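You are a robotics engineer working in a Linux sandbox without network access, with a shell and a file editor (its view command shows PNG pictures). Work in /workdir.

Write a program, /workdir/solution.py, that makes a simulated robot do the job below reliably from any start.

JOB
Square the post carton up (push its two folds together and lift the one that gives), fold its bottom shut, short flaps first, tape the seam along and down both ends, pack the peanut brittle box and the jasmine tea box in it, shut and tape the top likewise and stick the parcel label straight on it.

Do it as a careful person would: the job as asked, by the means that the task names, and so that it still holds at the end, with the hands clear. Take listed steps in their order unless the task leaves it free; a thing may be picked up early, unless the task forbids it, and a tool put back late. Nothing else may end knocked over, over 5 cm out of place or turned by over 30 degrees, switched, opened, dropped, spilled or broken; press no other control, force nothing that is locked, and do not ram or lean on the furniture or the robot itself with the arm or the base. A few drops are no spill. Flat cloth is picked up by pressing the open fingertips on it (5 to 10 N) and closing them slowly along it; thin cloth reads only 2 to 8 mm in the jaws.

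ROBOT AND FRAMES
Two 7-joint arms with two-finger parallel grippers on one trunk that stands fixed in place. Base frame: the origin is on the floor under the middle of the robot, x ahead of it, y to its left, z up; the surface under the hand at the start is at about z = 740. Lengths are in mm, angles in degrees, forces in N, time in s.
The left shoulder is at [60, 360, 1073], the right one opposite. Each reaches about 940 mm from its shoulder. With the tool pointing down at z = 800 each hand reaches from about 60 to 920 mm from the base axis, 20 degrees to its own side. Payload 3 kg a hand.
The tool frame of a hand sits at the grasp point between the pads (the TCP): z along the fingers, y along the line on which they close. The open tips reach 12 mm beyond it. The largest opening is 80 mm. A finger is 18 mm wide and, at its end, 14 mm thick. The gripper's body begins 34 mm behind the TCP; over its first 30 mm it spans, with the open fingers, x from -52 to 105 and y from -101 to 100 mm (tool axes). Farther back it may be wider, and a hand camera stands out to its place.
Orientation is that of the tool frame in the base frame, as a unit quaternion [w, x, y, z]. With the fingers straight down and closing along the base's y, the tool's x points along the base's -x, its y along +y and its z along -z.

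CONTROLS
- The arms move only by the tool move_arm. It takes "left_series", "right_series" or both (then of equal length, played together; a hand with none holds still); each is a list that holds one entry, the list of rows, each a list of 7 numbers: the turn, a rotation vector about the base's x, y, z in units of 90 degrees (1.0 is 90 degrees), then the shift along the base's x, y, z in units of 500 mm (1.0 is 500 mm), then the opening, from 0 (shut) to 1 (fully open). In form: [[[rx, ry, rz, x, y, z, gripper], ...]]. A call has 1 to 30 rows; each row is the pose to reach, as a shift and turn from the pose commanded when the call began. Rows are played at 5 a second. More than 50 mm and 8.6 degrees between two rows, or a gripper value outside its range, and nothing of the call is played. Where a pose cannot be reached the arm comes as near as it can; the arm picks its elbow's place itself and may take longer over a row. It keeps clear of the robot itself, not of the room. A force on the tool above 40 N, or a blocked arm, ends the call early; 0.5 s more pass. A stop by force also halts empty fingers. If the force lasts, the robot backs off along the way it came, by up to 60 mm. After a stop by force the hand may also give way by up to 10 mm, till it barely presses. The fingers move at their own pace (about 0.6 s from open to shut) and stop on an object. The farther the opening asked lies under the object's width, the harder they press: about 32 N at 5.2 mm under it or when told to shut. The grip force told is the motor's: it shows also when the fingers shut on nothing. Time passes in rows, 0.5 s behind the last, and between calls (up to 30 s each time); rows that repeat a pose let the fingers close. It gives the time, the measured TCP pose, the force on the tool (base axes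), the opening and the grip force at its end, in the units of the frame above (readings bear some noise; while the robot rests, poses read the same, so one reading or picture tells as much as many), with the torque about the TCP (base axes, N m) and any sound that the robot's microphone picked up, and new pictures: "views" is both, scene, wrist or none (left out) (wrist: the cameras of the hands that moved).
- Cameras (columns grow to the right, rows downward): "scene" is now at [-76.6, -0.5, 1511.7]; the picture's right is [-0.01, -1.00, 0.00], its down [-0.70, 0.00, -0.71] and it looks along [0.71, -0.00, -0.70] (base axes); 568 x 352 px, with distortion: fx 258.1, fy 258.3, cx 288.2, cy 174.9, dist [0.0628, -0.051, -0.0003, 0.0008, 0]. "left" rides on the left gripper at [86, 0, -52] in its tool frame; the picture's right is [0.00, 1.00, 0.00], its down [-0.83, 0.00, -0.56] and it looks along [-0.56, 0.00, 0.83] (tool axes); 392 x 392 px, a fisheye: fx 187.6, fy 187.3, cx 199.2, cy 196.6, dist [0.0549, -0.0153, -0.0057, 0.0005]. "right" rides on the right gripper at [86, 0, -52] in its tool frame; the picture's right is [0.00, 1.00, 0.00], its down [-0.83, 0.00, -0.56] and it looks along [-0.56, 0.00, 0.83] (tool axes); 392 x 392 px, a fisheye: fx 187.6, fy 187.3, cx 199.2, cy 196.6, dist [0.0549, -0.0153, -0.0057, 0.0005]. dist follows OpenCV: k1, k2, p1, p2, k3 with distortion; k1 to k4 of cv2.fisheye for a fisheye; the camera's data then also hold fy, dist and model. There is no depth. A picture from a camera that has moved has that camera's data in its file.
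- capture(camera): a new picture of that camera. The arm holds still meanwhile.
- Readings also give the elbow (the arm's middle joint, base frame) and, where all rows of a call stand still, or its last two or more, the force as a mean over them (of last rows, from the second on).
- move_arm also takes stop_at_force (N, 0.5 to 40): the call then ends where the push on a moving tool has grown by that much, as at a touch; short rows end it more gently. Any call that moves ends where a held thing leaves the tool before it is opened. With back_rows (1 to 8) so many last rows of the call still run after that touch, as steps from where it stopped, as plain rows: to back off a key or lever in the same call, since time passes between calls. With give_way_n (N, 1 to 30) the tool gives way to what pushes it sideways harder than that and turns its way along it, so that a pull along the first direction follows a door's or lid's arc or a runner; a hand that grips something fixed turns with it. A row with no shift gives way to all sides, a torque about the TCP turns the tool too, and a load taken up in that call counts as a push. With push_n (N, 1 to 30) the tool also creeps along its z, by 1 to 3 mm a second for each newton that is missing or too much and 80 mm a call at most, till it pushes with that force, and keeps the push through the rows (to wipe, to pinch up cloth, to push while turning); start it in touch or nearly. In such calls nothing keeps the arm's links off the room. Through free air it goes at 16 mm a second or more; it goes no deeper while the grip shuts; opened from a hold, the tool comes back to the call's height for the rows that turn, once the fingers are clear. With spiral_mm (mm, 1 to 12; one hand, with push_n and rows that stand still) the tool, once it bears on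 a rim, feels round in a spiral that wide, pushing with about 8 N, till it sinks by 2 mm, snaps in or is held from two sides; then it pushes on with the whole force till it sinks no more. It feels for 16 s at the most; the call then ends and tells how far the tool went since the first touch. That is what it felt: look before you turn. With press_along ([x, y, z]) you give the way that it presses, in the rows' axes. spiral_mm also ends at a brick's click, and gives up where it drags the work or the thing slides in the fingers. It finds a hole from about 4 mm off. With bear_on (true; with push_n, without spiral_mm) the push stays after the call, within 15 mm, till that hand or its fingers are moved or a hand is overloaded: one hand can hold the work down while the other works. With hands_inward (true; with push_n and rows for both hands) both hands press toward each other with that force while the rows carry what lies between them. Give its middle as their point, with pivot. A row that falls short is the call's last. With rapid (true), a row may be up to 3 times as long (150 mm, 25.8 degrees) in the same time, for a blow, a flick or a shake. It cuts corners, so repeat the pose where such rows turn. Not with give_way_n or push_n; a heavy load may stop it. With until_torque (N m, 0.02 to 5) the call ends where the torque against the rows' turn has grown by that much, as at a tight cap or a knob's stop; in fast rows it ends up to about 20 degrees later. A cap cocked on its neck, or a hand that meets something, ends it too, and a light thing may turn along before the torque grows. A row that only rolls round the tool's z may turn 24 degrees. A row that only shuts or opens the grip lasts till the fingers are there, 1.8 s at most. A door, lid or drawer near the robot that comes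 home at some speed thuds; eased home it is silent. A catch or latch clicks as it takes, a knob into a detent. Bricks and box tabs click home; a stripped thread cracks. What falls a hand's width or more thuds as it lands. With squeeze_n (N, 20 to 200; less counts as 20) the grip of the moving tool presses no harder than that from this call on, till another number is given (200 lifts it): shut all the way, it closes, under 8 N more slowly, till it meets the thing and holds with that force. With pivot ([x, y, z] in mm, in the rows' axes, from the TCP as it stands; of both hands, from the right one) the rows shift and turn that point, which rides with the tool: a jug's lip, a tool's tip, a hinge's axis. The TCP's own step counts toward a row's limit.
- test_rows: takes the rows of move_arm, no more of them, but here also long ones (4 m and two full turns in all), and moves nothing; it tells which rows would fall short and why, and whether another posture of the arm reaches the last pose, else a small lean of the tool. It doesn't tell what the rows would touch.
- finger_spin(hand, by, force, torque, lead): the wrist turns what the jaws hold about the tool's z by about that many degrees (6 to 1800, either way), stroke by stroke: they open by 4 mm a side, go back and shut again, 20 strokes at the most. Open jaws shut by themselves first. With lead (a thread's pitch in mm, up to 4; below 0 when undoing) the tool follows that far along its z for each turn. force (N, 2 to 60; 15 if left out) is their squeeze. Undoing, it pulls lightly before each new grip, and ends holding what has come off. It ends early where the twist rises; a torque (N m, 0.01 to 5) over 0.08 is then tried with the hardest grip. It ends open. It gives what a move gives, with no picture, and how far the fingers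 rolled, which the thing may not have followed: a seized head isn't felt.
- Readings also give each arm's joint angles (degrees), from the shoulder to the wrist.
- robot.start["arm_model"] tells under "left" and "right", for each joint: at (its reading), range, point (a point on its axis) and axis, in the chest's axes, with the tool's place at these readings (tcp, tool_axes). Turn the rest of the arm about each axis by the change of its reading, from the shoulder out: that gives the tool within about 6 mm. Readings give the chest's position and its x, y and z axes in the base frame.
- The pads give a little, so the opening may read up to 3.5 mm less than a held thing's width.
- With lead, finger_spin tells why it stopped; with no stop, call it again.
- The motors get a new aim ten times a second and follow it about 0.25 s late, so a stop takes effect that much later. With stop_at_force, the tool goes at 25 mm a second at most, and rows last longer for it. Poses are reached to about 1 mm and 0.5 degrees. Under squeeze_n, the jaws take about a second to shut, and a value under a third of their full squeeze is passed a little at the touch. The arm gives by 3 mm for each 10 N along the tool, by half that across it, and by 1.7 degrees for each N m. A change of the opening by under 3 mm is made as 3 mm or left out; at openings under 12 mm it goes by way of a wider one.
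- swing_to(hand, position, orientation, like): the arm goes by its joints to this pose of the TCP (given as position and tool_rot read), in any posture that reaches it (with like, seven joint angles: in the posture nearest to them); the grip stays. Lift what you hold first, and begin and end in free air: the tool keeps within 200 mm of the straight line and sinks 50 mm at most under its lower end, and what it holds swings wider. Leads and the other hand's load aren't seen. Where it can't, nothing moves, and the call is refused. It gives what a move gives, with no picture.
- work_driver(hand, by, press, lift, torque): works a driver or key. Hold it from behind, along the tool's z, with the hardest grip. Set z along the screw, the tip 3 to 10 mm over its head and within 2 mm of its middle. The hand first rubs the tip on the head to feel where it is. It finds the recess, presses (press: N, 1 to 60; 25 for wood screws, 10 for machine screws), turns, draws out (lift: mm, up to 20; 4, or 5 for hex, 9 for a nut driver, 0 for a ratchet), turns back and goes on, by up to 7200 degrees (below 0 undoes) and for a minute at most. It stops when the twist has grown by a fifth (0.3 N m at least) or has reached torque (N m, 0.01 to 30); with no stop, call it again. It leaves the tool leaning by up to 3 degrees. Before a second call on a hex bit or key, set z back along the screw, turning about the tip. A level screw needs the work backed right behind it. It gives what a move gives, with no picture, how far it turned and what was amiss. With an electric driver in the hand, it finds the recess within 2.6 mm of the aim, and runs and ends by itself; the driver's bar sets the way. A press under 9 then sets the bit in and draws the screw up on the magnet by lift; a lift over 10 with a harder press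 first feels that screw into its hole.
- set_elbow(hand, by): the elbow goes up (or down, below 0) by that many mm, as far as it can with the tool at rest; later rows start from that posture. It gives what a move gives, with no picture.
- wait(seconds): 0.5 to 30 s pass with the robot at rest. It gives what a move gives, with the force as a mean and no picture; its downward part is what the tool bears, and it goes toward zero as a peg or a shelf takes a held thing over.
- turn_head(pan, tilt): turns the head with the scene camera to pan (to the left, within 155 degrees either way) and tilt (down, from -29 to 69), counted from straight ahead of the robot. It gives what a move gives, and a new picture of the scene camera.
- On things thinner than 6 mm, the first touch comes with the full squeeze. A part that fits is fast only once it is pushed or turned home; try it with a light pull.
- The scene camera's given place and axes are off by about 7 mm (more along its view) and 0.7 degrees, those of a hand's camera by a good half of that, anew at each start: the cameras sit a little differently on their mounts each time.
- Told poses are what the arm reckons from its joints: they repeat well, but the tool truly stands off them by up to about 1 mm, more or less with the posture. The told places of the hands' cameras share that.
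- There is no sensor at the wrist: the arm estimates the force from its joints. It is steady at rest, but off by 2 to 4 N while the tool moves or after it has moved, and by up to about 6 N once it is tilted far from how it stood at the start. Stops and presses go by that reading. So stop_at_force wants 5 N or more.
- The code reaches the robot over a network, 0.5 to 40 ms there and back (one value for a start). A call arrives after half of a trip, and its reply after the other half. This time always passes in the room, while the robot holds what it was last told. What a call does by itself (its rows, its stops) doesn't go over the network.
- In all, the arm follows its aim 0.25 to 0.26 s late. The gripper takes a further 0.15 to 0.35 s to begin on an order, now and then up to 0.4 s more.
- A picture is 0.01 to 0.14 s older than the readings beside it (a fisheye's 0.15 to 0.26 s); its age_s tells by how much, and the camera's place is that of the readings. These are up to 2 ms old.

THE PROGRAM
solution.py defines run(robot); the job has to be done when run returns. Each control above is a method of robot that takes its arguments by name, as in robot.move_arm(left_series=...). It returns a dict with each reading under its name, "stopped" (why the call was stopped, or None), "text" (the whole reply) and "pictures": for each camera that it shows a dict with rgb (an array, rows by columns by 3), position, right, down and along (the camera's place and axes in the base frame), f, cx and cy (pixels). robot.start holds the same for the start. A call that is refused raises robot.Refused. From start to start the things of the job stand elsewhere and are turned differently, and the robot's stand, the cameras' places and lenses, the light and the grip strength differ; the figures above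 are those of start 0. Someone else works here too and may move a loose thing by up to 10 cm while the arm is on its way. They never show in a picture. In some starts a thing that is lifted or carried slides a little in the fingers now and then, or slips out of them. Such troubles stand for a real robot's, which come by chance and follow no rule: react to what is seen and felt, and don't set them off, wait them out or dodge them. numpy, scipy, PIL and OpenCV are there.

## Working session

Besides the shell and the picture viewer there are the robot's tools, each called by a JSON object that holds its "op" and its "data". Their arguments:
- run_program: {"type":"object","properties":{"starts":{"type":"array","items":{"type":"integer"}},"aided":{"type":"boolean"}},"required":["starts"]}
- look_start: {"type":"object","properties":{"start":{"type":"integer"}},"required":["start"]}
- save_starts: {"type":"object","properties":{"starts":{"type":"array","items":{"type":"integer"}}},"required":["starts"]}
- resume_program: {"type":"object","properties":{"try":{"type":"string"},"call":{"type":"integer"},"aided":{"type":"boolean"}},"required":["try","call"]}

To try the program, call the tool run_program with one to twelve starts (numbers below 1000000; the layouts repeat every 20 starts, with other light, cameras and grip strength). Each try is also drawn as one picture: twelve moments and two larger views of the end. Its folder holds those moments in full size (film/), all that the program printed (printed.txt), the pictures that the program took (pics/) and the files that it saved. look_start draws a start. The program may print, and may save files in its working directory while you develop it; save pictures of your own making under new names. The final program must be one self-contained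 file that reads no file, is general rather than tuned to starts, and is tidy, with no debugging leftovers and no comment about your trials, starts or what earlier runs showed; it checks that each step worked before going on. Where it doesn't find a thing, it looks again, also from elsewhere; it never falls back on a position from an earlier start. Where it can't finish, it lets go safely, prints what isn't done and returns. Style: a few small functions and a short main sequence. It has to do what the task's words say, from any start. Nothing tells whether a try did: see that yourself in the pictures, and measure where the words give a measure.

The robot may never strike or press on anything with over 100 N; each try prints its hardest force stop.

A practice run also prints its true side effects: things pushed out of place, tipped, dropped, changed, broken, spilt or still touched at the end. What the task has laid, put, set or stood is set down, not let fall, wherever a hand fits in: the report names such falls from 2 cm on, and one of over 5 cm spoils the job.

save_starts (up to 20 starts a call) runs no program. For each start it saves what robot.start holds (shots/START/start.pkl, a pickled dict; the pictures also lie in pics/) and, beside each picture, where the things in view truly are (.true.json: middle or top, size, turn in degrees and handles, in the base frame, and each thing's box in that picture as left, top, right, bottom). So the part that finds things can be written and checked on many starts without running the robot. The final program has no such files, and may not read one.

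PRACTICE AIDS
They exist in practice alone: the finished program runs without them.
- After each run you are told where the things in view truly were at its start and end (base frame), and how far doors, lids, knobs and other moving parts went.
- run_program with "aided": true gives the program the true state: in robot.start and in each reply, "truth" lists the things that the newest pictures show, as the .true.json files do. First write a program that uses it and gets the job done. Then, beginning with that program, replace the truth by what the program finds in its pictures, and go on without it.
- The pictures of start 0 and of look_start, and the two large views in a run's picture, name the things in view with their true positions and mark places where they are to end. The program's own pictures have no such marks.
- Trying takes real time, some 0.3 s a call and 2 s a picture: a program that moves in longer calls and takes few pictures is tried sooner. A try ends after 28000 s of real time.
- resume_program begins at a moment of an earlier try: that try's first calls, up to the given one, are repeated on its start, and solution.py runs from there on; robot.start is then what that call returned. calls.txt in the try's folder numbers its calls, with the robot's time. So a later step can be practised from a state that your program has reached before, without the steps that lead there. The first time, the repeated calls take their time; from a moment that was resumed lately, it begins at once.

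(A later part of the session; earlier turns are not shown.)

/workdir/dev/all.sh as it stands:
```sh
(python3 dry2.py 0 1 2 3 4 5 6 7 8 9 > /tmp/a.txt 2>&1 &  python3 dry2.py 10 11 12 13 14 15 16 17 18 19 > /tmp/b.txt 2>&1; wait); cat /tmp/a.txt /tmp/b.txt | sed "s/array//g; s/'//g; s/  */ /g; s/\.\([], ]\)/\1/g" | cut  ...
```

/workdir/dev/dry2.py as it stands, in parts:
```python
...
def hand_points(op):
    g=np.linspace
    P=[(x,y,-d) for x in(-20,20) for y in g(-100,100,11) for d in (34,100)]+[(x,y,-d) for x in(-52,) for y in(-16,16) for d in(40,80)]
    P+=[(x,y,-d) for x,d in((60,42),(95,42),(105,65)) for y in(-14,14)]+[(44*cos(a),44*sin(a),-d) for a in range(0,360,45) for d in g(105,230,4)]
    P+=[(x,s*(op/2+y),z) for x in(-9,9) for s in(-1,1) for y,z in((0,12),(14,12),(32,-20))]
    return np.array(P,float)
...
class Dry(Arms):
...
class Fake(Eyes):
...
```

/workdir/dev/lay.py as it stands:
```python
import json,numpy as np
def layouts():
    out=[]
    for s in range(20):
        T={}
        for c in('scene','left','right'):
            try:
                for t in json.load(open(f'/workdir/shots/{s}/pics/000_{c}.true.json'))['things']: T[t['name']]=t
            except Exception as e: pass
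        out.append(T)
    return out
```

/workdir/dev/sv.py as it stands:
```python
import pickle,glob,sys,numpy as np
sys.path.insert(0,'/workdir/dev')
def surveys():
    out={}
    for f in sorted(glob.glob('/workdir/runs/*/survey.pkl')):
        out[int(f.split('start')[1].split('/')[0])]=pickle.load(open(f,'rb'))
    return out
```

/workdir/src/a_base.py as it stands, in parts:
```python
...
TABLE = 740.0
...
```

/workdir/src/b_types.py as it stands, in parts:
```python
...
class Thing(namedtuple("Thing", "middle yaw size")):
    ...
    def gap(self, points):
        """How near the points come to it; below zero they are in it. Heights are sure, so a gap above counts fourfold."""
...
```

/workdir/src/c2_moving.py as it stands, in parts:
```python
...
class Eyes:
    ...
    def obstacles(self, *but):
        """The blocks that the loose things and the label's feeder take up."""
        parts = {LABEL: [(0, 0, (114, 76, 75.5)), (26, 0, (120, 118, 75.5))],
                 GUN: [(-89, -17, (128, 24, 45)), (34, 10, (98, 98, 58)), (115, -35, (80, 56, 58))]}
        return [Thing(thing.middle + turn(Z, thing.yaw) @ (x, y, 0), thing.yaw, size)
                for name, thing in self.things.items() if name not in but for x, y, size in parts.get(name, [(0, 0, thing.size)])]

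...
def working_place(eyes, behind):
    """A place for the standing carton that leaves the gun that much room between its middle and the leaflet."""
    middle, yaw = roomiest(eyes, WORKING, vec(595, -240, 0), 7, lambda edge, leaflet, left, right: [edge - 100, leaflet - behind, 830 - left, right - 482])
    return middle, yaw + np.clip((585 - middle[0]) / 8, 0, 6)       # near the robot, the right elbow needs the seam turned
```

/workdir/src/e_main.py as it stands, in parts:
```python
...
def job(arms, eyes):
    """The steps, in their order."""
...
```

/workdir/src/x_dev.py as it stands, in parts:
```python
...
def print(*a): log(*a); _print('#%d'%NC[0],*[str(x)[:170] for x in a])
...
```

```bash
cd /workdir/dev; sh all.sh
```

```text
0 [ 580 -260] gun [ 716 -524] 5 [ 595 -240] pea jas {sw view<look: via, sw hold_seam<shut: via, sw hold_side<tape: ((170, 152), (171, 102)), sw pack<<module>: ((259, 246), (96, 62)), sw take_goods<pack: via}
1 [ 550 -300] gun [ 641 -651] -6 [ 575 -230] pea {sw hold_seam<shut: via, sw hold_side<tape: ((186, 169), (182, 113)), sw park<roll_onto_end: ((87, 79), (88, 80)), sw pack<<module>: ((102, 58), (105, 57)), overbend_shortR J7: 2, tapeR gap: 1}
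2 [ 580 -290] gun [ 601 -636] 10 [ 595 -240] {sw hold_seam<shut: via, sw hold_side<tape: ((170, 152), (171, 102)), sw pack<<module>: via}
3 [ 590 -280] gun [ 639 -573] 0 [ 595 -240] {sw hold_seam<shut: via, sw hold_side<tape: ((170, 152), (171, 102)), sw pack<<module>: via, sw park<take_label: ((139, 102), (141, 102))}
4 [ 480 -200] gun [ 538 -517] 21 [ 595 -240] {sw hold_seam<shut: via, sw hold_side<tape: ((170, 152), (171, 102)), sw pack<<module>: via}
5 [ 600 -280] gun [ 703 -572] 6 [ 595 -240] {sw hold_seam<shut: via, sw hold_side<tape: ((170, 152), (171, 102)), sw pack<<module>: via, sw park<take_label: ((112, 92), (117, 93))}
6 [ 550 -290] gun [ 701 -674] 29 [ 595 -240] pea {sw hold_seam<shut: via, sw hold_side<tape: ((170, 152), (171, 102))}
7 [ 600 -290] gun [ 705 -451] 7 [ 595 -240] {sw hold_seam<shut: via, sw hold_side<tape: ((170, 152), (171, 102)), sw pack<<module>: via, sw park<take_label: ((124, 112), (128, 114))}
8 [ 600 -290] gun [ 729 -556] -2 [ 595 -240] {sw hold_seam<shut: via, sw hold_side<tape: ((170, 152), (171, 102)), sw pack<<module>: ((225, 220), (137, 95)), packL J7: 0}
9 [ 570 -280] gun [ 499 -435] -6 [ 555 -240] {slideL gap: 0, overbend_shortR gap: -2, sw hold_seam<shut: ((182, 152), (169, 48)), sw hold_side<tape: ((190, 173), (184, 117)), sw park<roll_onto_end: ((102, 94), (103, 96)), sw pack<<module>: ((105, 64), (107, 63)), overbend_shortR J7: 0, sw park<press_label: ((147, 50), (154, 48))
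10 [ 570 -270] gun [ 613 -559] 0 [ 595 -240] pea {sw hold_seam<shut: via, sw hold_side<tape: ((170, 152), (171, 102)), sw pack<<module>: via}
11 [ 640 -290] gun [ 680 -620] 10 [ 595 -240] {sw hold_seam<shut: via, sw hold_side<tape: ((170, 152), (171, 102)), sw pack<<module>: via}
12 [ 530 -280] gun [ 682 -541] 23 [ 595 -240] {sw hold_seam<shut: via, sw hold_side<tape: ((170, 152), (171, 102))}
13 [ 600 -310] gun [ 614 -665] 27 [ 595 -240] pea {sw hold_seam<shut: via, sw hold_side<tape: ((170, 152), (171, 102)), sw pack<<module>: via}
14 [ 580 -320] gun [ 601 -686] 10 [ 595 -240] {sw hold_seam<shut: via, sw hold_side<tape: ((170, 152), (171, 102)), packL J7: 4, sw pack<<module>: via}
15 [ 590 -300] gun [ 630 -636] 4 [ 595 -240] pea {sw hold_seam<shut: via, sw hold_side<tape: ((170, 152), (171, 102)), sw pack<<module>: via}
16 [ 600 -290] gun [ 701 -586] 10 [ 595 -240] pea {sw hold_seam<shut: via, sw hold_side<tape: ((170, 152), (171, 102)), sw pack<<module>: via}
17 [ 580 -310] gun [ 725 -693] 12 [ 595 -240] pea jas {make_roomL J7: 1, sw hold_seam<shut: via, sw hold_side<tape: ((170, 152), (171, 102)), sw pack<<module>: via}
18 [ 640 -220] gun [ 529 -521] 5 [ 595 -240] jas {make_roomL err: (8, 498, 14, 9, 10, 160, -26, 5, 119), sw hold_seam<shut: via, sw hold_side<tape: ((170, 152), (171, 102))}
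19 [ 600 -290] gun [ 651 -636] 10 [ 595 -240] pea {make_roomL gap: 2, sw hold_seam<shut: via, sw hold_side<tape: ((170, 152), (171, 102)), sw pack<<module>: via}
```

```bash
cd /workdir/dev; cat > /tmp/q.py <<'E'
import sys; sys.argv=['x']
__name__='m'
exec(open('/workdir/dev/dry2.py').read())
for n in 9,1:
    a=Dry(); e=Fake(a,n); print(e.leaflet,e.by,e.things)
    orig=Dry.rec
    def rec(s,h,pose,err):
        if pose[0][2]<1080:
            P=pose[0]+hand_points(pose[2])@pose[1].T
            lg=((np.polyval(s.eyes.leaflet,P[:,1])+(P[:,2]-TABLE)*.36-P[:,0])[(P[:,2]<1005)&(abs(P[:,1]-s.eyes.by)<200)]).min(initial=99)
            if lg<10: print('leaflet',cur,h,pose[0],round(lg))
            gs=[o.gap(P) for o in s.eyes.obstacles()]
            if cur.startswith('shut') and min(gs)<6 and abs(pose[0][1])<450: print('obst',cur,h,pose[0],np.round(gs))
        orig(s,h,pose,err)
    Dry.rec=rec
    for cur,step in job(a,e):
        step()
        if cur.startswith('look'): pass
    Dry.rec=orig
    print(working_place(e,150),working_place(e,178))
E
python3 /tmp/q.py 2>&1 | cut -c1-400 | head -60
```

```text
[  0. 733.] -150.0 {'peanut brittle box': Thing(middle=array([418., 150.,   0.]), yaw=177.0, size=(110, 52, 36)), 'jasmine tea box': Thing(middle=array([503., 292.,   0.]), yaw=-157.0, size=(80, 50, 40)), 'parcel label': Thing(middle=array([584., 135.,   0.]), yaw=-4.0, size=(114, 76, 75)), 'tape gun': Thing(middle=array([ 499., -435.,    0.]), yaw=-6.0, size=(306, 124, 58))}
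leaflet shut and tape the bottom right [ 679. -217.  908.] 7
leaflet shut and tape the bottom right [ 681. -216.  902.] 2
leaflet shut and tape the top right [ 667. -189.  877.] 8
leaflet shut and tape the top right [ 658. -192.  856.] 10
leaflet shut and tape the top right [ 658. -192.  833.] 2
leaflet shut and tape the top right [ 660. -191.  828.] -2
leaflet shut and tape the top right [ 656. -192.  849.] 9
leaflet shut and tape the top right [ 662. -191.  864.] 9
(array([ 555., -180.,    0.]), np.float64(10.75)) (array([ 535., -180.,    0.]), np.float64(13.0))
[  0. 837.] -314.0 {'peanut brittle box': Thing(middle=array([493., -20.,   0.]), yaw=-157.0, size=(110, 52, 36)), 'jasmine tea box': Thing(middle=array([443., 147.,   0.]), yaw=-24.0, size=(80, 50, 40)), 'parcel label': Thing(middle=array([639.,   0.,   0.]), yaw=17.0, size=(114, 76, 75)), 'tape gun': Thing(middle=array([ 641., -651.,    0.]), yaw=-6.0, size=(306, 124, 58))}
leaflet shut and tape the top right [ 683. -201.  968.] 1
(array([ 575., -230.,    0.]), np.float64(8.25)) (array([ 545., -230.,    0.]), np.float64(12.0))
```

{"op": "run_program", "data": {"starts": [40,41,42,43,44,45,46,47,48,49], "aided": true}}

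```text
start 40: the program ran to its end; ended at 1187 s after 579 calls; force stops 0; side effects: none; picture: runs/090_start40/film.png
truly, at the start (base frame, mm): post carton middle [706.0, -93.0, 742.0], turned -101.0 degrees; peanut brittle box middle [680.0, 133.0, 758.0], turned 58.0 degrees; post carton inside top [662.0, -85.0, 818.0], turned -101.0 degrees; jasmine tea box middle [794.0, 287.0, 760.0], turned 18.0 degrees; parcel label middle [789.0, 157.0, 815.0], turned -81.0 degrees; post carton back wall middle [678.0, -240.0, 751.0], turned to 178.0 degrees (shut 90.0, open 0.0); post carton back bottom flap middle [591.0, -224.0, 751.0], turned to 0.0 degrees (shut 90.0, open 0.0); post carton back top flap middle [766.0, -256.0, 751.0], turned to 0.0 degrees (shut 90.0, open 0.0); post carton front bottom flap middle [618.0, -76.0, 742.0], turned to 0.0 degrees (shut 90.0, open 0.0); post carton left wall middle [712.0, -58.0, 748.0], turned to 2.0 degrees (shut 90.0, open 0.0); post carton left bottom flap middle [629.0, -43.0, 748.0], turned to 0.0 degrees (shut 90.0, open 0.0); post carton front top flap middle [793.0, -109.0, 742.0], turned to 0.0 degrees (shut 90.0, open 0.0); post carton left top flap middle [796.0, -74.0, 748.0], turned to 0.0 degrees (shut 90.0, open 0.0); red tape gun middle [716.0, -524.0, 769.0], turned 5.0 degrees; leaflet middle [951.0, -163.0, 873.0], turned -102.0 degrees; label feeder middle [815.0, 161.0, 777.0], turned -81.0 degrees
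truly, at the end (base frame, mm): post carton middle [615.0, -311.0, 792.0], turned -172.0 degrees; parcel label middle [598.0, -206.0, 845.0], turned -82.0 degrees; post carton right top flap middle [531.0, -245.0, 839.0], turned to 89.8 degrees (shut 90.0, open 0.0)
truly, parts that move: post carton back wall turns from 90 (shut) to 0 (open) degrees: 178 at the start, 46.9 to 178 on the way, 90.2 at the end; post carton back bottom flap turns from 90 (shut) to 0 (open) degrees: 0 at the start, -2.1 to 90.3 on the way, 90 at the end; post carton back top flap turns from 90 (shut) to 0 (open) degrees: 0 at the start, -60.9 to 90.3 on the way, 90.1 at the end; post carton front bottom flap turns from 90 (shut) to 0 (open) degrees: 0 at the start, -1.5 to 90.3 on the way, 90 at the end; post carton left wall turns from 90 (shut) to 0 (open) degrees: 2 at the start, 2 to 133.1 on the way, 89.8 at the end; post carton left bottom flap turns from 90 (shut) to 0 (open) degrees: 0 at the start, 0 to 122 on the way, 89.7 at the end; post carton front top flap turns from 90 (shut) to 0 (open) degrees: 0 at the start, -63.1 to 90.3 on the way, 90.1 at the end; post carton left top flap turns from 90 (shut) to 0 (open) degrees: 0 at the start, 0 to 123 on the way, 89.8 at the end
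#299 Backing off: the peanut brittle box is not between the fingers
#579 DONE 1186.9

start 41: the program ran to its end; ended at 1137 s after 563 calls; force stops 0; side effects: none; picture: runs/090_start41/film.png
truly, at the start (base frame, mm): post carton middle [507.0, -301.0, 742.0], turned -95.0 degrees; peanut brittle box middle [493.0, -20.0, 758.0], turned -157.0 degrees; post carton inside top [463.0, -297.0, 818.0], turned -95.0 degrees; jasmine tea box middle [443.0, 147.0, 760.0], turned -24.0 degrees; parcel label middle [639.0, 0.0, 815.0], turned -73.0 degrees; post carton back wall middle [495.0, -450.0, 751.0], turned to 178.0 degrees (shut 90.0, open 0.0); post carton back bottom flap middle [407.0, -443.0, 751.0], turned to 0.0 degrees (shut 90.0, open 0.0); label feeder middle [664.0, 8.0, 777.0], turned -73.0 degrees; post carton back top flap middle [584.0, -458.0, 751.0], turned to 0.0 degrees (shut 90.0, open 0.0); post carton front bottom flap middle [419.0, -294.0, 742.0], turned to 0.0 degrees (shut 90.0, open 0.0); post carton left wall middle [510.0, -266.0, 748.0], turned to 2.0 degrees (shut 90.0, open 0.0); post carton left bottom flap middle [426.0, -259.0, 748.0], turned to 0.0 degrees (shut 90.0, open 0.0); post carton front top flap middle [596.0, -308.0, 742.0], turned to 0.0 degrees (shut 90.0, open 0.0); post carton left top flap middle [595.0, -273.0, 748.0], turned to 0.0 degrees (shut 90.0, open 0.0); red tape gun middle [641.0, -651.0, 769.0], turned -6.0 degrees
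truly, at the end (base frame, mm): post carton middle [570.0, -305.0, 792.0], turned -169.0 degrees; parcel label middle [553.0, -199.0, 845.0], turned -79.0 degrees; post carton right top flap middle [483.0, -243.0, 839.0], turned to 89.8 degrees (shut 90.0, open 0.0); post carton front top flap middle [563.0, -267.0, 843.0], turned to 90.1 degrees (shut 90.0, open 0.0)
truly, parts that move: post carton back wall turns from 90 (shut) to 0 (open) degrees: 178 at the start, 47 to 178 on the way, 90.2 at the end; post carton back bottom flap turns from 90 (shut) to 0 (open) degrees: 0 at the start, -1.9 to 90.3 on the way, 90 at the end; post carton back top flap turns from 90 (shut) to 0 (open) degrees: 0 at the start, -62.3 to 90.3 on the way, 90.1 at the end; post carton front bottom flap turns from 90 (shut) to 0 (open) degrees: 0 at the start, -1.5 to 90.3 on the way, 90 at the end; post carton left wall turns from 90 (shut) to 0 (open) degrees: 2 at the start, 2 to 133 on the way, 89.8 at the end; post carton left bottom flap turns from 90 (shut) to 0 (open) degrees: 0 at the start, 0 to 120.3 on the way, 89.7 at the end; post carton front top flap turns from 90 (shut) to 0 (open) degrees: 0 at the start, -61.9 to 90.3 on the way, 90.1 at the end; post carton left top flap turns from 90 (shut) to 0 (open) degrees: 0 at the start, 0 to 124.3 on the way, 89.8 at the end
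#563 DONE 1136.8

start 42: the program ran to its end; ended at 1069 s after 526 calls; force stops 0; side effects: none; picture: runs/090_start42/film.png
truly, at the start (base frame, mm): post carton middle [592.0, -225.0, 742.0], turned -90.0 degrees; peanut brittle box middle [471.0, -29.0, 758.0], turned 86.0 degrees; post carton inside top [547.0, -225.0, 818.0], turned -90.0 degrees; jasmine tea box middle [509.0, 124.0, 760.0], turned -20.0 degrees; parcel label middle [667.0, 30.0, 815.0], turned -90.0 degrees; post carton back bottom flap middle [503.0, -375.0, 751.0], turned to 0.0 degrees (shut 90.0, open 0.0); post carton back wall middle [592.0, -375.0, 751.0], turned to 178.0 degrees (shut 90.0, open 0.0); post carton back top flap middle [681.0, -375.0, 751.0], turned to 0.0 degrees (shut 90.0, open 0.0); post carton front bottom flap middle [503.0, -225.0, 742.0], turned to 0.0 degrees (shut 90.0, open 0.0); red tape gun middle [601.0, -636.0, 769.0], turned 10.0 degrees; post carton left bottom flap middle [507.0, -190.0, 748.0], turned to 0.0 degrees (shut 90.0, open 0.0); label feeder middle [693.0, 30.0, 777.0], turned -90.0 degrees; post carton left wall middle [592.0, -190.0, 748.0], turned to 2.0 degrees (shut 90.0, open 0.0); post carton front top flap middle [681.0, -225.0, 742.0], turned to 0.0 degrees (shut 90.0, open 0.0); post carton left top flap middle [677.0, -190.0, 748.0], turned to 0.0 degrees (shut 90.0, open 0.0); leaflet middle [941.0, -300.0, 873.0], turned -90.0 degrees
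truly, at the end (base frame, mm): post carton middle [617.0, -313.0, 792.0], turned -173.0 degrees; parcel label middle [606.0, -207.0, 845.0], turned -83.0 degrees; red tape gun middle [604.0, -634.0, 769.0], turned 9.0 degrees; post carton right top flap middle [534.0, -245.0, 839.0], turned to 89.8 degrees (shut 90.0, open 0.0)
truly, parts that move: post carton back bottom flap turns from 90 (shut) to 0 (open) degrees: 0 at the start, -2.1 to 90.3 on the way, 90 at the end; post carton back wall turns from 90 (shut) to 0 (open) degrees: 178 at the start, 47.4 to 178 on the way, 90.3 at the end; post carton back top flap turns from 90 (shut) to 0 (open) degrees: 0 at the start, -61.6 to 90.3 on the way, 90.2 at the end; post carton front bottom flap turns from 90 (shut) to 0 (open) degrees: 0 at the start, -1.5 to 90.3 on the way, 90 at the end; post carton left bottom flap turns from 90 (shut) to 0 (open) degrees: 0 at the start, 0 to 119.9 on the way, 89.7 at the end; post carton left wall turns from 90 (shut) to 0 (open) degrees: 2 at the start, 2 to 132.6 on the way, 89.7 at the end; post carton front top flap turns from 90 (shut) to 0 (open) degrees: 0 at the start, -62.7 to 90.3 on the way, 90.1 at the end; post carton left top flap turns from 90 (shut) to 0 (open) degrees: 0 at the start, -0.1 to 121.2 on the way, 89.8 at the end
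#526 DONE 1069.0

start 43: the program ran to its end; ended at 1090 s after 525 calls; force stops 0; side effects: none; picture: runs/090_start43/film.png
truly, at the start (base frame, mm): post carton middle [612.0, -150.0, 742.0], turned -78.0 degrees; peanut brittle box middle [528.0, 64.0, 758.0], turned -20.0 degrees; post carton inside top [568.0, -160.0, 818.0], turned -78.0 degrees; jasmine tea box middle [608.0, 281.0, 760.0], turned -131.0 degrees; parcel label middle [679.0, 101.0, 815.0], turned -113.0 degrees; post carton front bottom flap middle [525.0, -169.0, 742.0], turned to 0.0 degrees (shut 90.0, open 0.0); post carton left bottom flap middle [521.0, -134.0, 748.0], turned to 0.0 degrees (shut 90.0, open 0.0); post carton back bottom flap middle [557.0, -316.0, 751.0], turned to 0.0 degrees (shut 90.0, open 0.0); post carton left wall middle [604.0, -116.0, 748.0], turned to 2.0 degrees (shut 90.0, open 0.0); post carton back wall middle [644.0, -297.0, 751.0], turned to 178.0 degrees (shut 90.0, open 0.0); label feeder middle [703.0, 91.0, 777.0], turned -113.0 degrees; post carton left top flap middle [687.0, -98.0, 748.0], turned to 0.0 degrees (shut 90.0, open 0.0); post carton front top flap middle [699.0, -131.0, 742.0], turned to 0.0 degrees (shut 90.0, open 0.0); post carton back top flap middle [730.0, -278.0, 751.0], turned to 0.0 degrees (shut 90.0, open 0.0); red tape gun middle [640.0, -573.0, 769.0], turned 0.0 degrees
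truly, at the end (base frame, mm): post carton middle [614.0, -315.0, 792.0], turned -174.0 degrees; parcel label middle [600.0, -213.0, 845.0], turned -83.0 degrees; post carton right top flap middle [532.0, -247.0, 839.0], turned to 89.8 degrees (shut 90.0, open 0.0)
truly, parts that move: post carton front bottom flap turns from 90 (shut) to 0 (open) degrees: 0 at the start, -1.5 to 90.3 on the way, 90 at the end; post carton left bottom flap turns from 90 (shut) to 0 (open) degrees: 0 at the start, 0 to 121.1 on the way, 89.7 at the end; post carton back bottom flap turns from 90 (shut) to 0 (open) degrees: 0 at the start, -2.1 to 90.3 on the way, 90 at the end; post carton left wall turns from 90 (shut) to 0 (open) degrees: 2 at the start, 2 to 133.1 on the way, 89.8 at the end; post carton back wall turns from 90 (shut) to 0 (open) degrees: 178 at the start, 46.9 to 178 on the way, 90.2 at the end; post carton left top flap turns from 90 (shut) to 0 (open) degrees: 0 at the start, 0 to 123.4 on the way, 89.8 at the end; post carton front top flap turns from 90 (shut) to 0 (open) degrees: 0 at the start, -62.9 to 90.3 on the way, 90.1 at the end; post carton back top flap turns from 90 (shut) to 0 (open) degrees: 0 at the start, -60.5 to 90.3 on the way, 90.2 at the end
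#525 DONE 1090.3

start 44: the program ran to its end; ended at 1131 s after 544 calls; force stops 0; side effects: none; picture: runs/090_start44/film.png
truly, at the start (base frame, mm): post carton middle [548.0, -118.0, 742.0], turned -86.0 degrees; peanut brittle box middle [530.0, 106.0, 758.0], turned -19.0 degrees; post carton inside top [503.0, -121.0, 818.0], turned -86.0 degrees; jasmine tea box middle [497.0, 265.0, 760.0], turned 174.0 degrees; parcel label middle [657.0, 145.0, 815.0], turned -103.0 degrees; label feeder middle [682.0, 139.0, 777.0], turned -103.0 degrees; post carton back wall middle [557.0, -267.0, 751.0], turned to 178.0 degrees (shut 90.0, open 0.0); post carton back top flap middle [646.0, -262.0, 751.0], turned to 0.0 degrees (shut 90.0, open 0.0); post carton back bottom flap middle [468.0, -273.0, 751.0], turned to 0.0 degrees (shut 90.0, open 0.0); red tape gun middle [537.0, -517.0, 769.0], turned 21.0 degrees; post carton front top flap middle [636.0, -112.0, 742.0], turned to 0.0 degrees (shut 90.0, open 0.0); post carton left wall middle [546.0, -83.0, 748.0], turned to 2.0 degrees (shut 90.0, open 0.0); post carton front bottom flap middle [459.0, -123.0, 742.0], turned to 0.0 degrees (shut 90.0, open 0.0); post carton left top flap middle [630.0, -78.0, 748.0], turned to 0.0 degrees (shut 90.0, open 0.0); post carton left bottom flap middle [461.0, -88.0, 748.0], turned to 0.0 degrees (shut 90.0, open 0.0); leaflet middle [906.0, -163.0, 873.0], turned -88.0 degrees
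truly, at the end (base frame, mm): post carton middle [612.0, -314.0, 792.0], turned -173.0 degrees; parcel label middle [599.0, -209.0, 845.0], turned -83.0 degrees; red tape gun middle [538.0, -517.0, 769.0], turned 21.0 degrees; post carton right top flap middle [529.0, -246.0, 839.0], turned to 89.8 degrees (shut 90.0, open 0.0)
truly, parts that move: post carton back wall turns from 90 (shut) to 0 (open) degrees: 178 at the start, 47 to 178 on the way, 90.2 at the end; post carton back top flap turns from 90 (shut) to 0 (open) degrees: 0 at the start, -60.9 to 90.3 on the way, 90.1 at the end; post carton back bottom flap turns from 90 (shut) to 0 (open) degrees: 0 at the start, -2.1 to 90.3 on the way, 90 at the end; post carton front top flap turns from 90 (shut) to 0 (open) degrees: 0 at the start, -61.7 to 90.3 on the way, 90.1 at the end; post carton left wall turns from 90 (shut) to 0 (open) degrees: 2 at the start, 2 to 133 on the way, 89.8 at the end; post carton front bottom flap turns from 90 (shut) to 0 (open) degrees: 0 at the start, -1.5 to 90.3 on the way, 90 at the end; post carton left top flap turns from 90 (shut) to 0 (open) degrees: 0 at the start, -0.2 to 123.8 on the way, 89.8 at the end; post carton left bottom flap turns from 90 (shut) to 0 (open) degrees: 0 at the start, 0 to 120.9 on the way, 89.7 at the end
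#295 Backing off: stopped in row 5 (left hand): the held thing left the tool; the commanded pose is now the measured one
#544 DONE 1131.3

start 45: the program ran to its end; ended at 987 s after 482 calls; force stops 0; side effects: pc label is still touched; picture: runs/090_start45/film.png
truly, at the start (base frame, mm): post carton middle [657.0, -104.0, 742.0], turned -98.0 degrees; peanut brittle box middle [559.0, 74.0, 758.0], turned 162.0 degrees; post carton inside top [613.0, -98.0, 818.0], turned -98.0 degrees; jasmine tea box middle [543.0, 230.0, 760.0], turned -156.0 degrees; parcel label middle [752.0, 164.0, 815.0], turned -112.0 degrees; post carton back bottom flap middle [549.0, -241.0, 751.0], turned to 0.0 degrees (shut 90.0, open 0.0); post carton back wall middle [638.0, -253.0, 751.0], turned to 178.0 degrees (shut 90.0, open 0.0); label feeder middle [776.0, 154.0, 777.0], turned -112.0 degrees; post carton back top flap middle [726.0, -264.0, 751.0], turned to 0.0 degrees (shut 90.0, open 0.0); post carton front bottom flap middle [569.0, -92.0, 742.0], turned to 0.0 degrees (shut 90.0, open 0.0); post carton left bottom flap middle [578.0, -58.0, 748.0], turned to 0.0 degrees (shut 90.0, open 0.0); post carton left wall middle [662.0, -69.0, 748.0], turned to 2.0 degrees (shut 90.0, open 0.0); post carton front top flap middle [745.0, -116.0, 742.0], turned to 0.0 degrees (shut 90.0, open 0.0); post carton left top flap middle [746.0, -81.0, 748.0], turned to 0.0 degrees (shut 90.0, open 0.0); red tape gun middle [703.0, -572.0, 769.0], turned 6.0 degrees
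truly, at the end (base frame, mm): post carton middle [610.0, -316.0, 792.0], turned -172.0 degrees; parcel label middle [725.0, 175.0, 1044.0], turned -112.0 degrees; label feeder middle [776.0, 154.0, 777.0], turned -112.0 degrees; post carton right top flap middle [527.0, -249.0, 839.0], turned to 90.0 degrees (shut 90.0, open 0.0)
truly, parts that move: post carton back bottom flap turns from 90 (shut) to 0 (open) degrees: 0 at the start, -2.1 to 90.3 on the way, 90 at the end; post carton back wall turns from 90 (shut) to 0 (open) degrees: 178 at the start, 46.7 to 178 on the way, 90.2 at the end; post carton back top flap turns from 90 (shut) to 0 (open) degrees: 0 at the start, -61 to 90.3 on the way, 90.3 at the end; post carton front bottom flap turns from 90 (shut) to 0 (open) degrees: 0 at the start, -1.5 to 90.3 on the way, 90 at the end; post carton left bottom flap turns from 90 (shut) to 0 (open) degrees: 0 at the start, 0 to 122.9 on the way, 89.7 at the end; post carton left wall turns from 90 (shut) to 0 (open) degrees: 2 at the start, 2 to 133.3 on the way, 89.8 at the end; post carton front top flap turns from 90 (shut) to 0 (open) degrees: 0 at the start, -63.6 to 90.3 on the way, 90.2 at the end; post carton left top flap turns from 90 (shut) to 0 (open) degrees: 0 at the start, -0.1 to 123.6 on the way, 90 at the end
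#467 Backing off: it found no way there; nothing moved
#473 Backing off: it found no way there; nothing moved
#476 Backing off: it found no way there; nothing moved
#479 Backing off: it found no way there; nothing moved
#482 Backing off: it found no way there; nothing moved
#482 NOT DONE take the label

start 46: the program ran to its end; ended at 172 s after 127 calls; force stops 0; side effects: pc brittle on the floor; pc brittle was dropped, not set down; picture: runs/090_start46/film.png
truly, at the start (base frame, mm): peanut brittle box middle [489.0, -53.0, 758.0], turned -86.0 degrees; post carton inside top [609.0, -260.0, 818.0], turned -78.0 degrees; jasmine tea box middle [535.0, 158.0, 760.0], turned -99.0 degrees; parcel label middle [639.0, 20.0, 815.0], turned -89.0 degrees; post carton front bottom flap middle [566.0, -269.0, 742.0], turned to 0.0 degrees (shut 90.0, open 0.0); post carton left bottom flap middle [563.0, -234.0, 748.0], turned to 0.0 degrees (shut 90.0, open 0.0); post carton back bottom flap middle [596.0, -416.0, 751.0], turned to 0.0 degrees (shut 90.0, open 0.0); label feeder middle [665.0, 21.0, 777.0], turned -89.0 degrees; post carton left wall middle [646.0, -217.0, 748.0], turned to 2.0 degrees (shut 90.0, open 0.0); post carton back wall middle [683.0, -398.0, 751.0], turned to 178.0 degrees (shut 90.0, open 0.0)
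truly, at the end (base frame, mm): post carton middle [653.0, -251.0, 742.0], turned -78.0 degrees; peanut brittle box middle [379.0, 330.0, 18.0], turned 180.0 degrees; post carton inside top [609.0, -260.0, 818.0], turned -78.0 degrees; jasmine tea box middle [535.0, 158.0, 760.0], turned -99.0 degrees; parcel label middle [659.0, 38.0, 815.0], turned -104.0 degrees
truly, parts that move: post carton front bottom flap turns from 90 (shut) to 0 (open) degrees: 0 at the start, 0 to 0 on the way, 0 at the end; post carton left bottom flap turns from 90 (shut) to 0 (open) degrees: 0 at the start, 0 to 0 on the way, 0 at the end; post carton back bottom flap turns from 90 (shut) to 0 (open) degrees: 0 at the start, 0 to 0 on the way, 0 at the end; post carton left wall turns from 90 (shut) to 0 (open) degrees: 2 at the start, 2 to 2 on the way, 2 at the end; post carton back wall turns from 90 (shut) to 0 (open) degrees: 178 at the start, 178 to 178 on the way, 178 at the end; post carton left top flap turns from 90 (shut) to 0 (open) degrees: 0 at the start, 0 to 0 on the way, 0 at the end; post carton back top flap turns from 90 (shut) to 0 (open) degrees: 0 at the start, 0 to 0 on the way, 0 at the end; post carton front top flap turns from 90 (shut) to 0 (open) degrees: 0 at the start, 0 to 0 on the way, 0 at the end
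#42 Backing off: stopped in row 24 (left hand): the held thing left the tool; the commanded pose is now the measured one
#60 Backing off: stopped in row 3 (left hand): the held thing left the tool; the commanded pose is now the measured one
#95 Backing off: the peanut brittle box is not to be seen
#126 Backing off: the peanut brittle box is not to be seen
#127 NOT DONE make room round the boxes

start 47: the program ran to its end; ended at 1079 s after 532 calls; force stops 1, the hardest at 40 N; side effects: pc label is still touched; picture: runs/090_start47/film.png
truly, at the start (base frame, mm): post carton middle [584.0, -109.0, 742.0], turned -74.0 degrees; peanut brittle box middle [597.0, 151.0, 758.0], turned -131.0 degrees; post carton inside top [541.0, -121.0, 818.0], turned -74.0 degrees; jasmine tea box middle [573.0, 309.0, 760.0], turned 90.0 degrees; parcel label middle [772.0, 175.0, 815.0], turned -118.0 degrees; post carton back bottom flap middle [539.0, -277.0, 751.0], turned to 0.0 degrees (shut 90.0, open 0.0); post carton back wall middle [624.0, -254.0, 751.0], turned to 178.0 degrees (shut 90.0, open 0.0); post carton front bottom flap middle [499.0, -133.0, 742.0], turned to 0.0 degrees (shut 90.0, open 0.0); post carton left bottom flap middle [493.0, -98.0, 748.0], turned to 0.0 degrees (shut 90.0, open 0.0); post carton left wall middle [575.0, -75.0, 748.0], turned to 2.0 degrees (shut 90.0, open 0.0); post carton back top flap middle [710.0, -230.0, 751.0], turned to 0.0 degrees (shut 90.0, open 0.0); post carton front top flap middle [670.0, -85.0, 742.0], turned to 0.0 degrees (shut 90.0, open 0.0); post carton left top flap middle [657.0, -53.0, 748.0], turned to 0.0 degrees (shut 90.0, open 0.0); label feeder middle [795.0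, 163.0, 777.0], turned -118.0 degrees; red tape gun middle [705.0, -451.0, 769.0], turned 7.0 degrees
truly, at the end (base frame, mm): post carton middle [616.0, -314.0, 792.0], turned -172.0 degrees; parcel label middle [743.0, 190.0, 1046.0], turned -118.0 degrees; label feeder middle [795.0, 163.0, 777.0], turned -118.0 degrees; post carton right top flap middle [532.0, -247.0, 839.0], turned to 90.0 degrees (shut 90.0, open 0.0)
truly, parts that move: post carton back bottom flap turns from 90 (shut) to 0 (open) degrees: 0 at the start, -2.1 to 90.3 on the way, 90 at the end; post carton back wall turns from 90 (shut) to 0 (open) degrees: 178 at the start, 46.7 to 178 on the way, 90.2 at the end; post carton front bottom flap turns from 90 (shut) to 0 (open) degrees: 0 at the start, -1.5 to 90.3 on the way, 90 at the end; post carton left bottom flap turns from 90 (shut) to 0 (open) degrees: 0 at the start, 0 to 121.1 on the way, 89.7 at the end; post carton left wall turns from 90 (shut) to 0 (open) degrees: 2 at the start, 2 to 133.3 on the way, 89.8 at the end; post carton back top flap turns from 90 (shut) to 0 (open) degrees: 0 at the start, -60.6 to 90.3 on the way, 90.3 at the end; post carton front top flap turns from 90 (shut) to 0 (open) degrees: 0 at the start, -62.7 to 90.3 on the way, 90.2 at the end; post carton left top flap turns from 90 (shut) to 0 (open) degrees: 0 at the start, -0.2 to 121.7 on the way, 90 at the end
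#77 Backing off: stopped in row 5 (right hand): the force on the tool passed its limit at 40 N (the readings are from after the stop); the commanded pose is now the measured one
#517 Backing off: it found no way there; nothing moved
#523 Backing off: it found no way there; nothing moved
#526 Backing off: it found no way there; nothing moved
#529 Backing off: it found no way there; nothing moved
#532 Backing off: it found no way there; nothing moved
#532 NOT DONE take the label

start 48: the program ran to its end; ended at 593 s after 299 calls; force stops 2, the hardest at 40 N; side effects: none; picture: runs/090_start48/film.png
truly, at the start (base frame, mm): post carton middle [570.0, -179.0, 742.0], turned -102.0 degrees; peanut brittle box middle [481.0, 61.0, 758.0], turned -27.0 degrees; post carton inside top [526.0, -169.0, 818.0], turned -102.0 degrees; jasmine tea box middle [609.0, 204.0, 760.0], turned -36.0 degrees; parcel label middle [742.0, 23.0, 815.0], turned -89.0 degrees; post carton front bottom flap middle [483.0, -160.0, 742.0], turned to 0.0 degrees (shut 90.0, open 0.0); post carton left bottom flap middle [494.0, -127.0, 748.0], turned to 0.0 degrees (shut 90.0, open 0.0); post carton back bottom flap middle [452.0, -307.0, 751.0], turned to 0.0 degrees (shut 90.0, open 0.0); post carton left wall middle [577.0, -144.0, 748.0], turned to 2.0 degrees (shut 90.0, open 0.0); post carton back wall middle [539.0, -325.0, 751.0], turned to 178.0 degrees (shut 90.0, open 0.0); label feeder middle [768.0, 23.0, 777.0], turned -89.0 degrees; post carton left top flap middle [660.0, -162.0, 748.0], turned to 0.0 degrees (shut 90.0, open 0.0); post carton front top flap middle [656.0, -197.0, 742.0], turned to 0.0 degrees (shut 90.0, open 0.0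); post carton back top flap middle [625.0, -344.0, 751.0], turned to 0.0 degrees (shut 90.0, open 0.0)
truly, at the end (base frame, mm): post carton middle [569.0, -324.0, 866.0], turned -4.0 degrees; peanut brittle box middle [481.0, 61.0, 758.0], turned -27.0 degrees; post carton inside top [574.0, -247.0, 911.0], turned -4.0 degrees; jasmine tea box middle [609.0, 204.0, 760.0], turned -36.0 degrees; parcel label middle [742.0, 23.0, 815.0], turned -89.0 degrees; post carton front bottom flap middle [572.0, -286.0, 917.0], turned to 90.2 degrees (shut 90.0, open 0.0); post carton left bottom flap middle [501.0, -243.0, 913.0], turned to 90.0 degrees (shut 90.0, open 0.0); post carton left wall middle [463.0, -240.0, 866.0], turned to 89.7 degrees (shut 90.0, open 0.0)
truly, parts that move: post carton front bottom flap turns from 90 (shut) to 0 (open) degrees: 0 at the start, -1.5 to 90.3 on the way, 90.2 at the end; post carton left bottom flap turns from 90 (shut) to 0 (open) degrees: 0 at the start, 0 to 121.5 on the way, 90 at the end; post carton back bottom flap turns from 90 (shut) to 0 (open) degrees: 0 at the start, -2.1 to 90.3 on the way, 90.3 at the end; post carton left wall turns from 90 (shut) to 0 (open) degrees: 2 at the start, 2 to 132.7 on the way, 89.7 at the end; post carton back wall turns from 90 (shut) to 0 (open) degrees: 178 at the start, 47.3 to 178 on the way, 90.3 at the end; post carton left top flap turns from 90 (shut) to 0 (open) degrees: 0 at the start, 0 to 0 on the way, 0 at the end; post carton front top flap turns from 90 (shut) to 0 (open) degrees: 0 at the start, 0 to 3 on the way, 0.9 at the end; post carton back top flap turns from 90 (shut) to 0 (open) degrees: 0 at the start, -1.5 to 3.2 on the way, 0.4 at the end
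#177 Backing off: stopped in row 17 (left hand): the force on the tool passed its limit at 40 N (the readings are from after the stop); the commanded pose is now the measured one
#216 Backing off: stopped in row 16 (left hand): the force on the tool passed its limit at 40 N (the readings are from after the stop); the commanded pose is now the measured one
#246 Backing off: it found no way there; nothing moved
#288 Backing off: row 29 (row 29: joint 4 at its end (1 is at the shoulder); short by 4.0 mm and 1.0 degrees)
#299 NOT DONE shut and tape the bottom

start 49: the program ran to its end; ended at 1126 s after 560 calls; force stops 0; side effects: none; picture: runs/090_start49/film.png
truly, at the start (base frame, mm): post carton middle [569.0, -109.0, 742.0], turned -100.0 degrees; peanut brittle box middle [418.0, 150.0, 758.0], turned 177.0 degrees; post carton inside top [525.0, -101.0, 818.0], turned -100.0 degrees; jasmine tea box middle [503.0, 292.0, 760.0], turned -157.0 degrees; parcel label middle [584.0, 135.0, 815.0], turned -94.0 degrees; label feeder middle [610.0, 133.0, 777.0], turned -94.0 degrees; post carton back wall middle [542.0, -257.0, 751.0], turned to 178.0 degrees (shut 90.0, open 0.0); post carton back bottom flap middle [455.0, -241.0, 751.0], turned to 0.0 degrees (shut 90.0, open 0.0); post carton back top flap middle [630.0, -273.0, 751.0], turned to 0.0 degrees (shut 90.0, open 0.0); post carton front bottom flap middle [482.0, -93.0, 742.0], turned to 0.0 degrees (shut 90.0, open 0.0); post carton left bottom flap middle [492.0, -59.0, 748.0], turned to 0.0 degrees (shut 90.0, open 0.0); post carton left wall middle [575.0, -75.0, 748.0], turned to 2.0 degrees (shut 90.0, open 0.0); post carton front top flap middle [656.0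, -125.0, 742.0], turned to 0.0 degrees (shut 90.0, open 0.0); red tape gun middle [499.0, -435.0, 769.0], turned -6.0 degrees; post carton left top flap middle [659.0, -90.0, 748.0], turned to 0.0 degrees (shut 90.0, open 0.0); leaflet middle [824.0, -150.0, 873.0], turned -92.0 degrees
truly, at the end (base frame, mm): post carton middle [565.0, -290.0, 792.0], turned -167.0 degrees; parcel label middle [544.0, -187.0, 845.0], turned -77.0 degrees; red tape gun middle [499.0, -435.0, 769.0], turned -7.0 degrees; post carton right top flap middle [475.0, -233.0, 839.0], turned to 89.8 degrees (shut 90.0, open 0.0); post carton front top flap middle [556.0, -253.0, 843.0], turned to 90.1 degrees (shut 90.0, open 0.0)
truly, parts that move: post carton back wall turns from 90 (shut) to 0 (open) degrees: 178 at the start, 46.7 to 178 on the way, 90.2 at the end; post carton back bottom flap turns from 90 (shut) to 0 (open) degrees: 0 at the start, -2.1 to 90.3 on the way, 90 at the end; post carton back top flap turns from 90 (shut) to 0 (open) degrees: 0 at the start, -61.7 to 90.3 on the way, 90.2 at the end; post carton front bottom flap turns from 90 (shut) to 0 (open) degrees: 0 at the start, -1.5 to 90.3 on the way, 90 at the end; post carton left bottom flap turns from 90 (shut) to 0 (open) degrees: 0 at the start, 0 to 121.6 on the way, 89.7 at the end; post carton left wall turns from 90 (shut) to 0 (open) degrees: 2 at the start, 2 to 133.3 on the way, 89.8 at the end; post carton front top flap turns from 90 (shut) to 0 (open) degrees: 0 at the start, -62.7 to 90.3 on the way, 90.1 at the end; post carton left top flap turns from 90 (shut) to 0 (open) degrees: 0 at the start, 0 to 123.5 on the way, 89.8 at the end
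#560 DONE 1125.6
```

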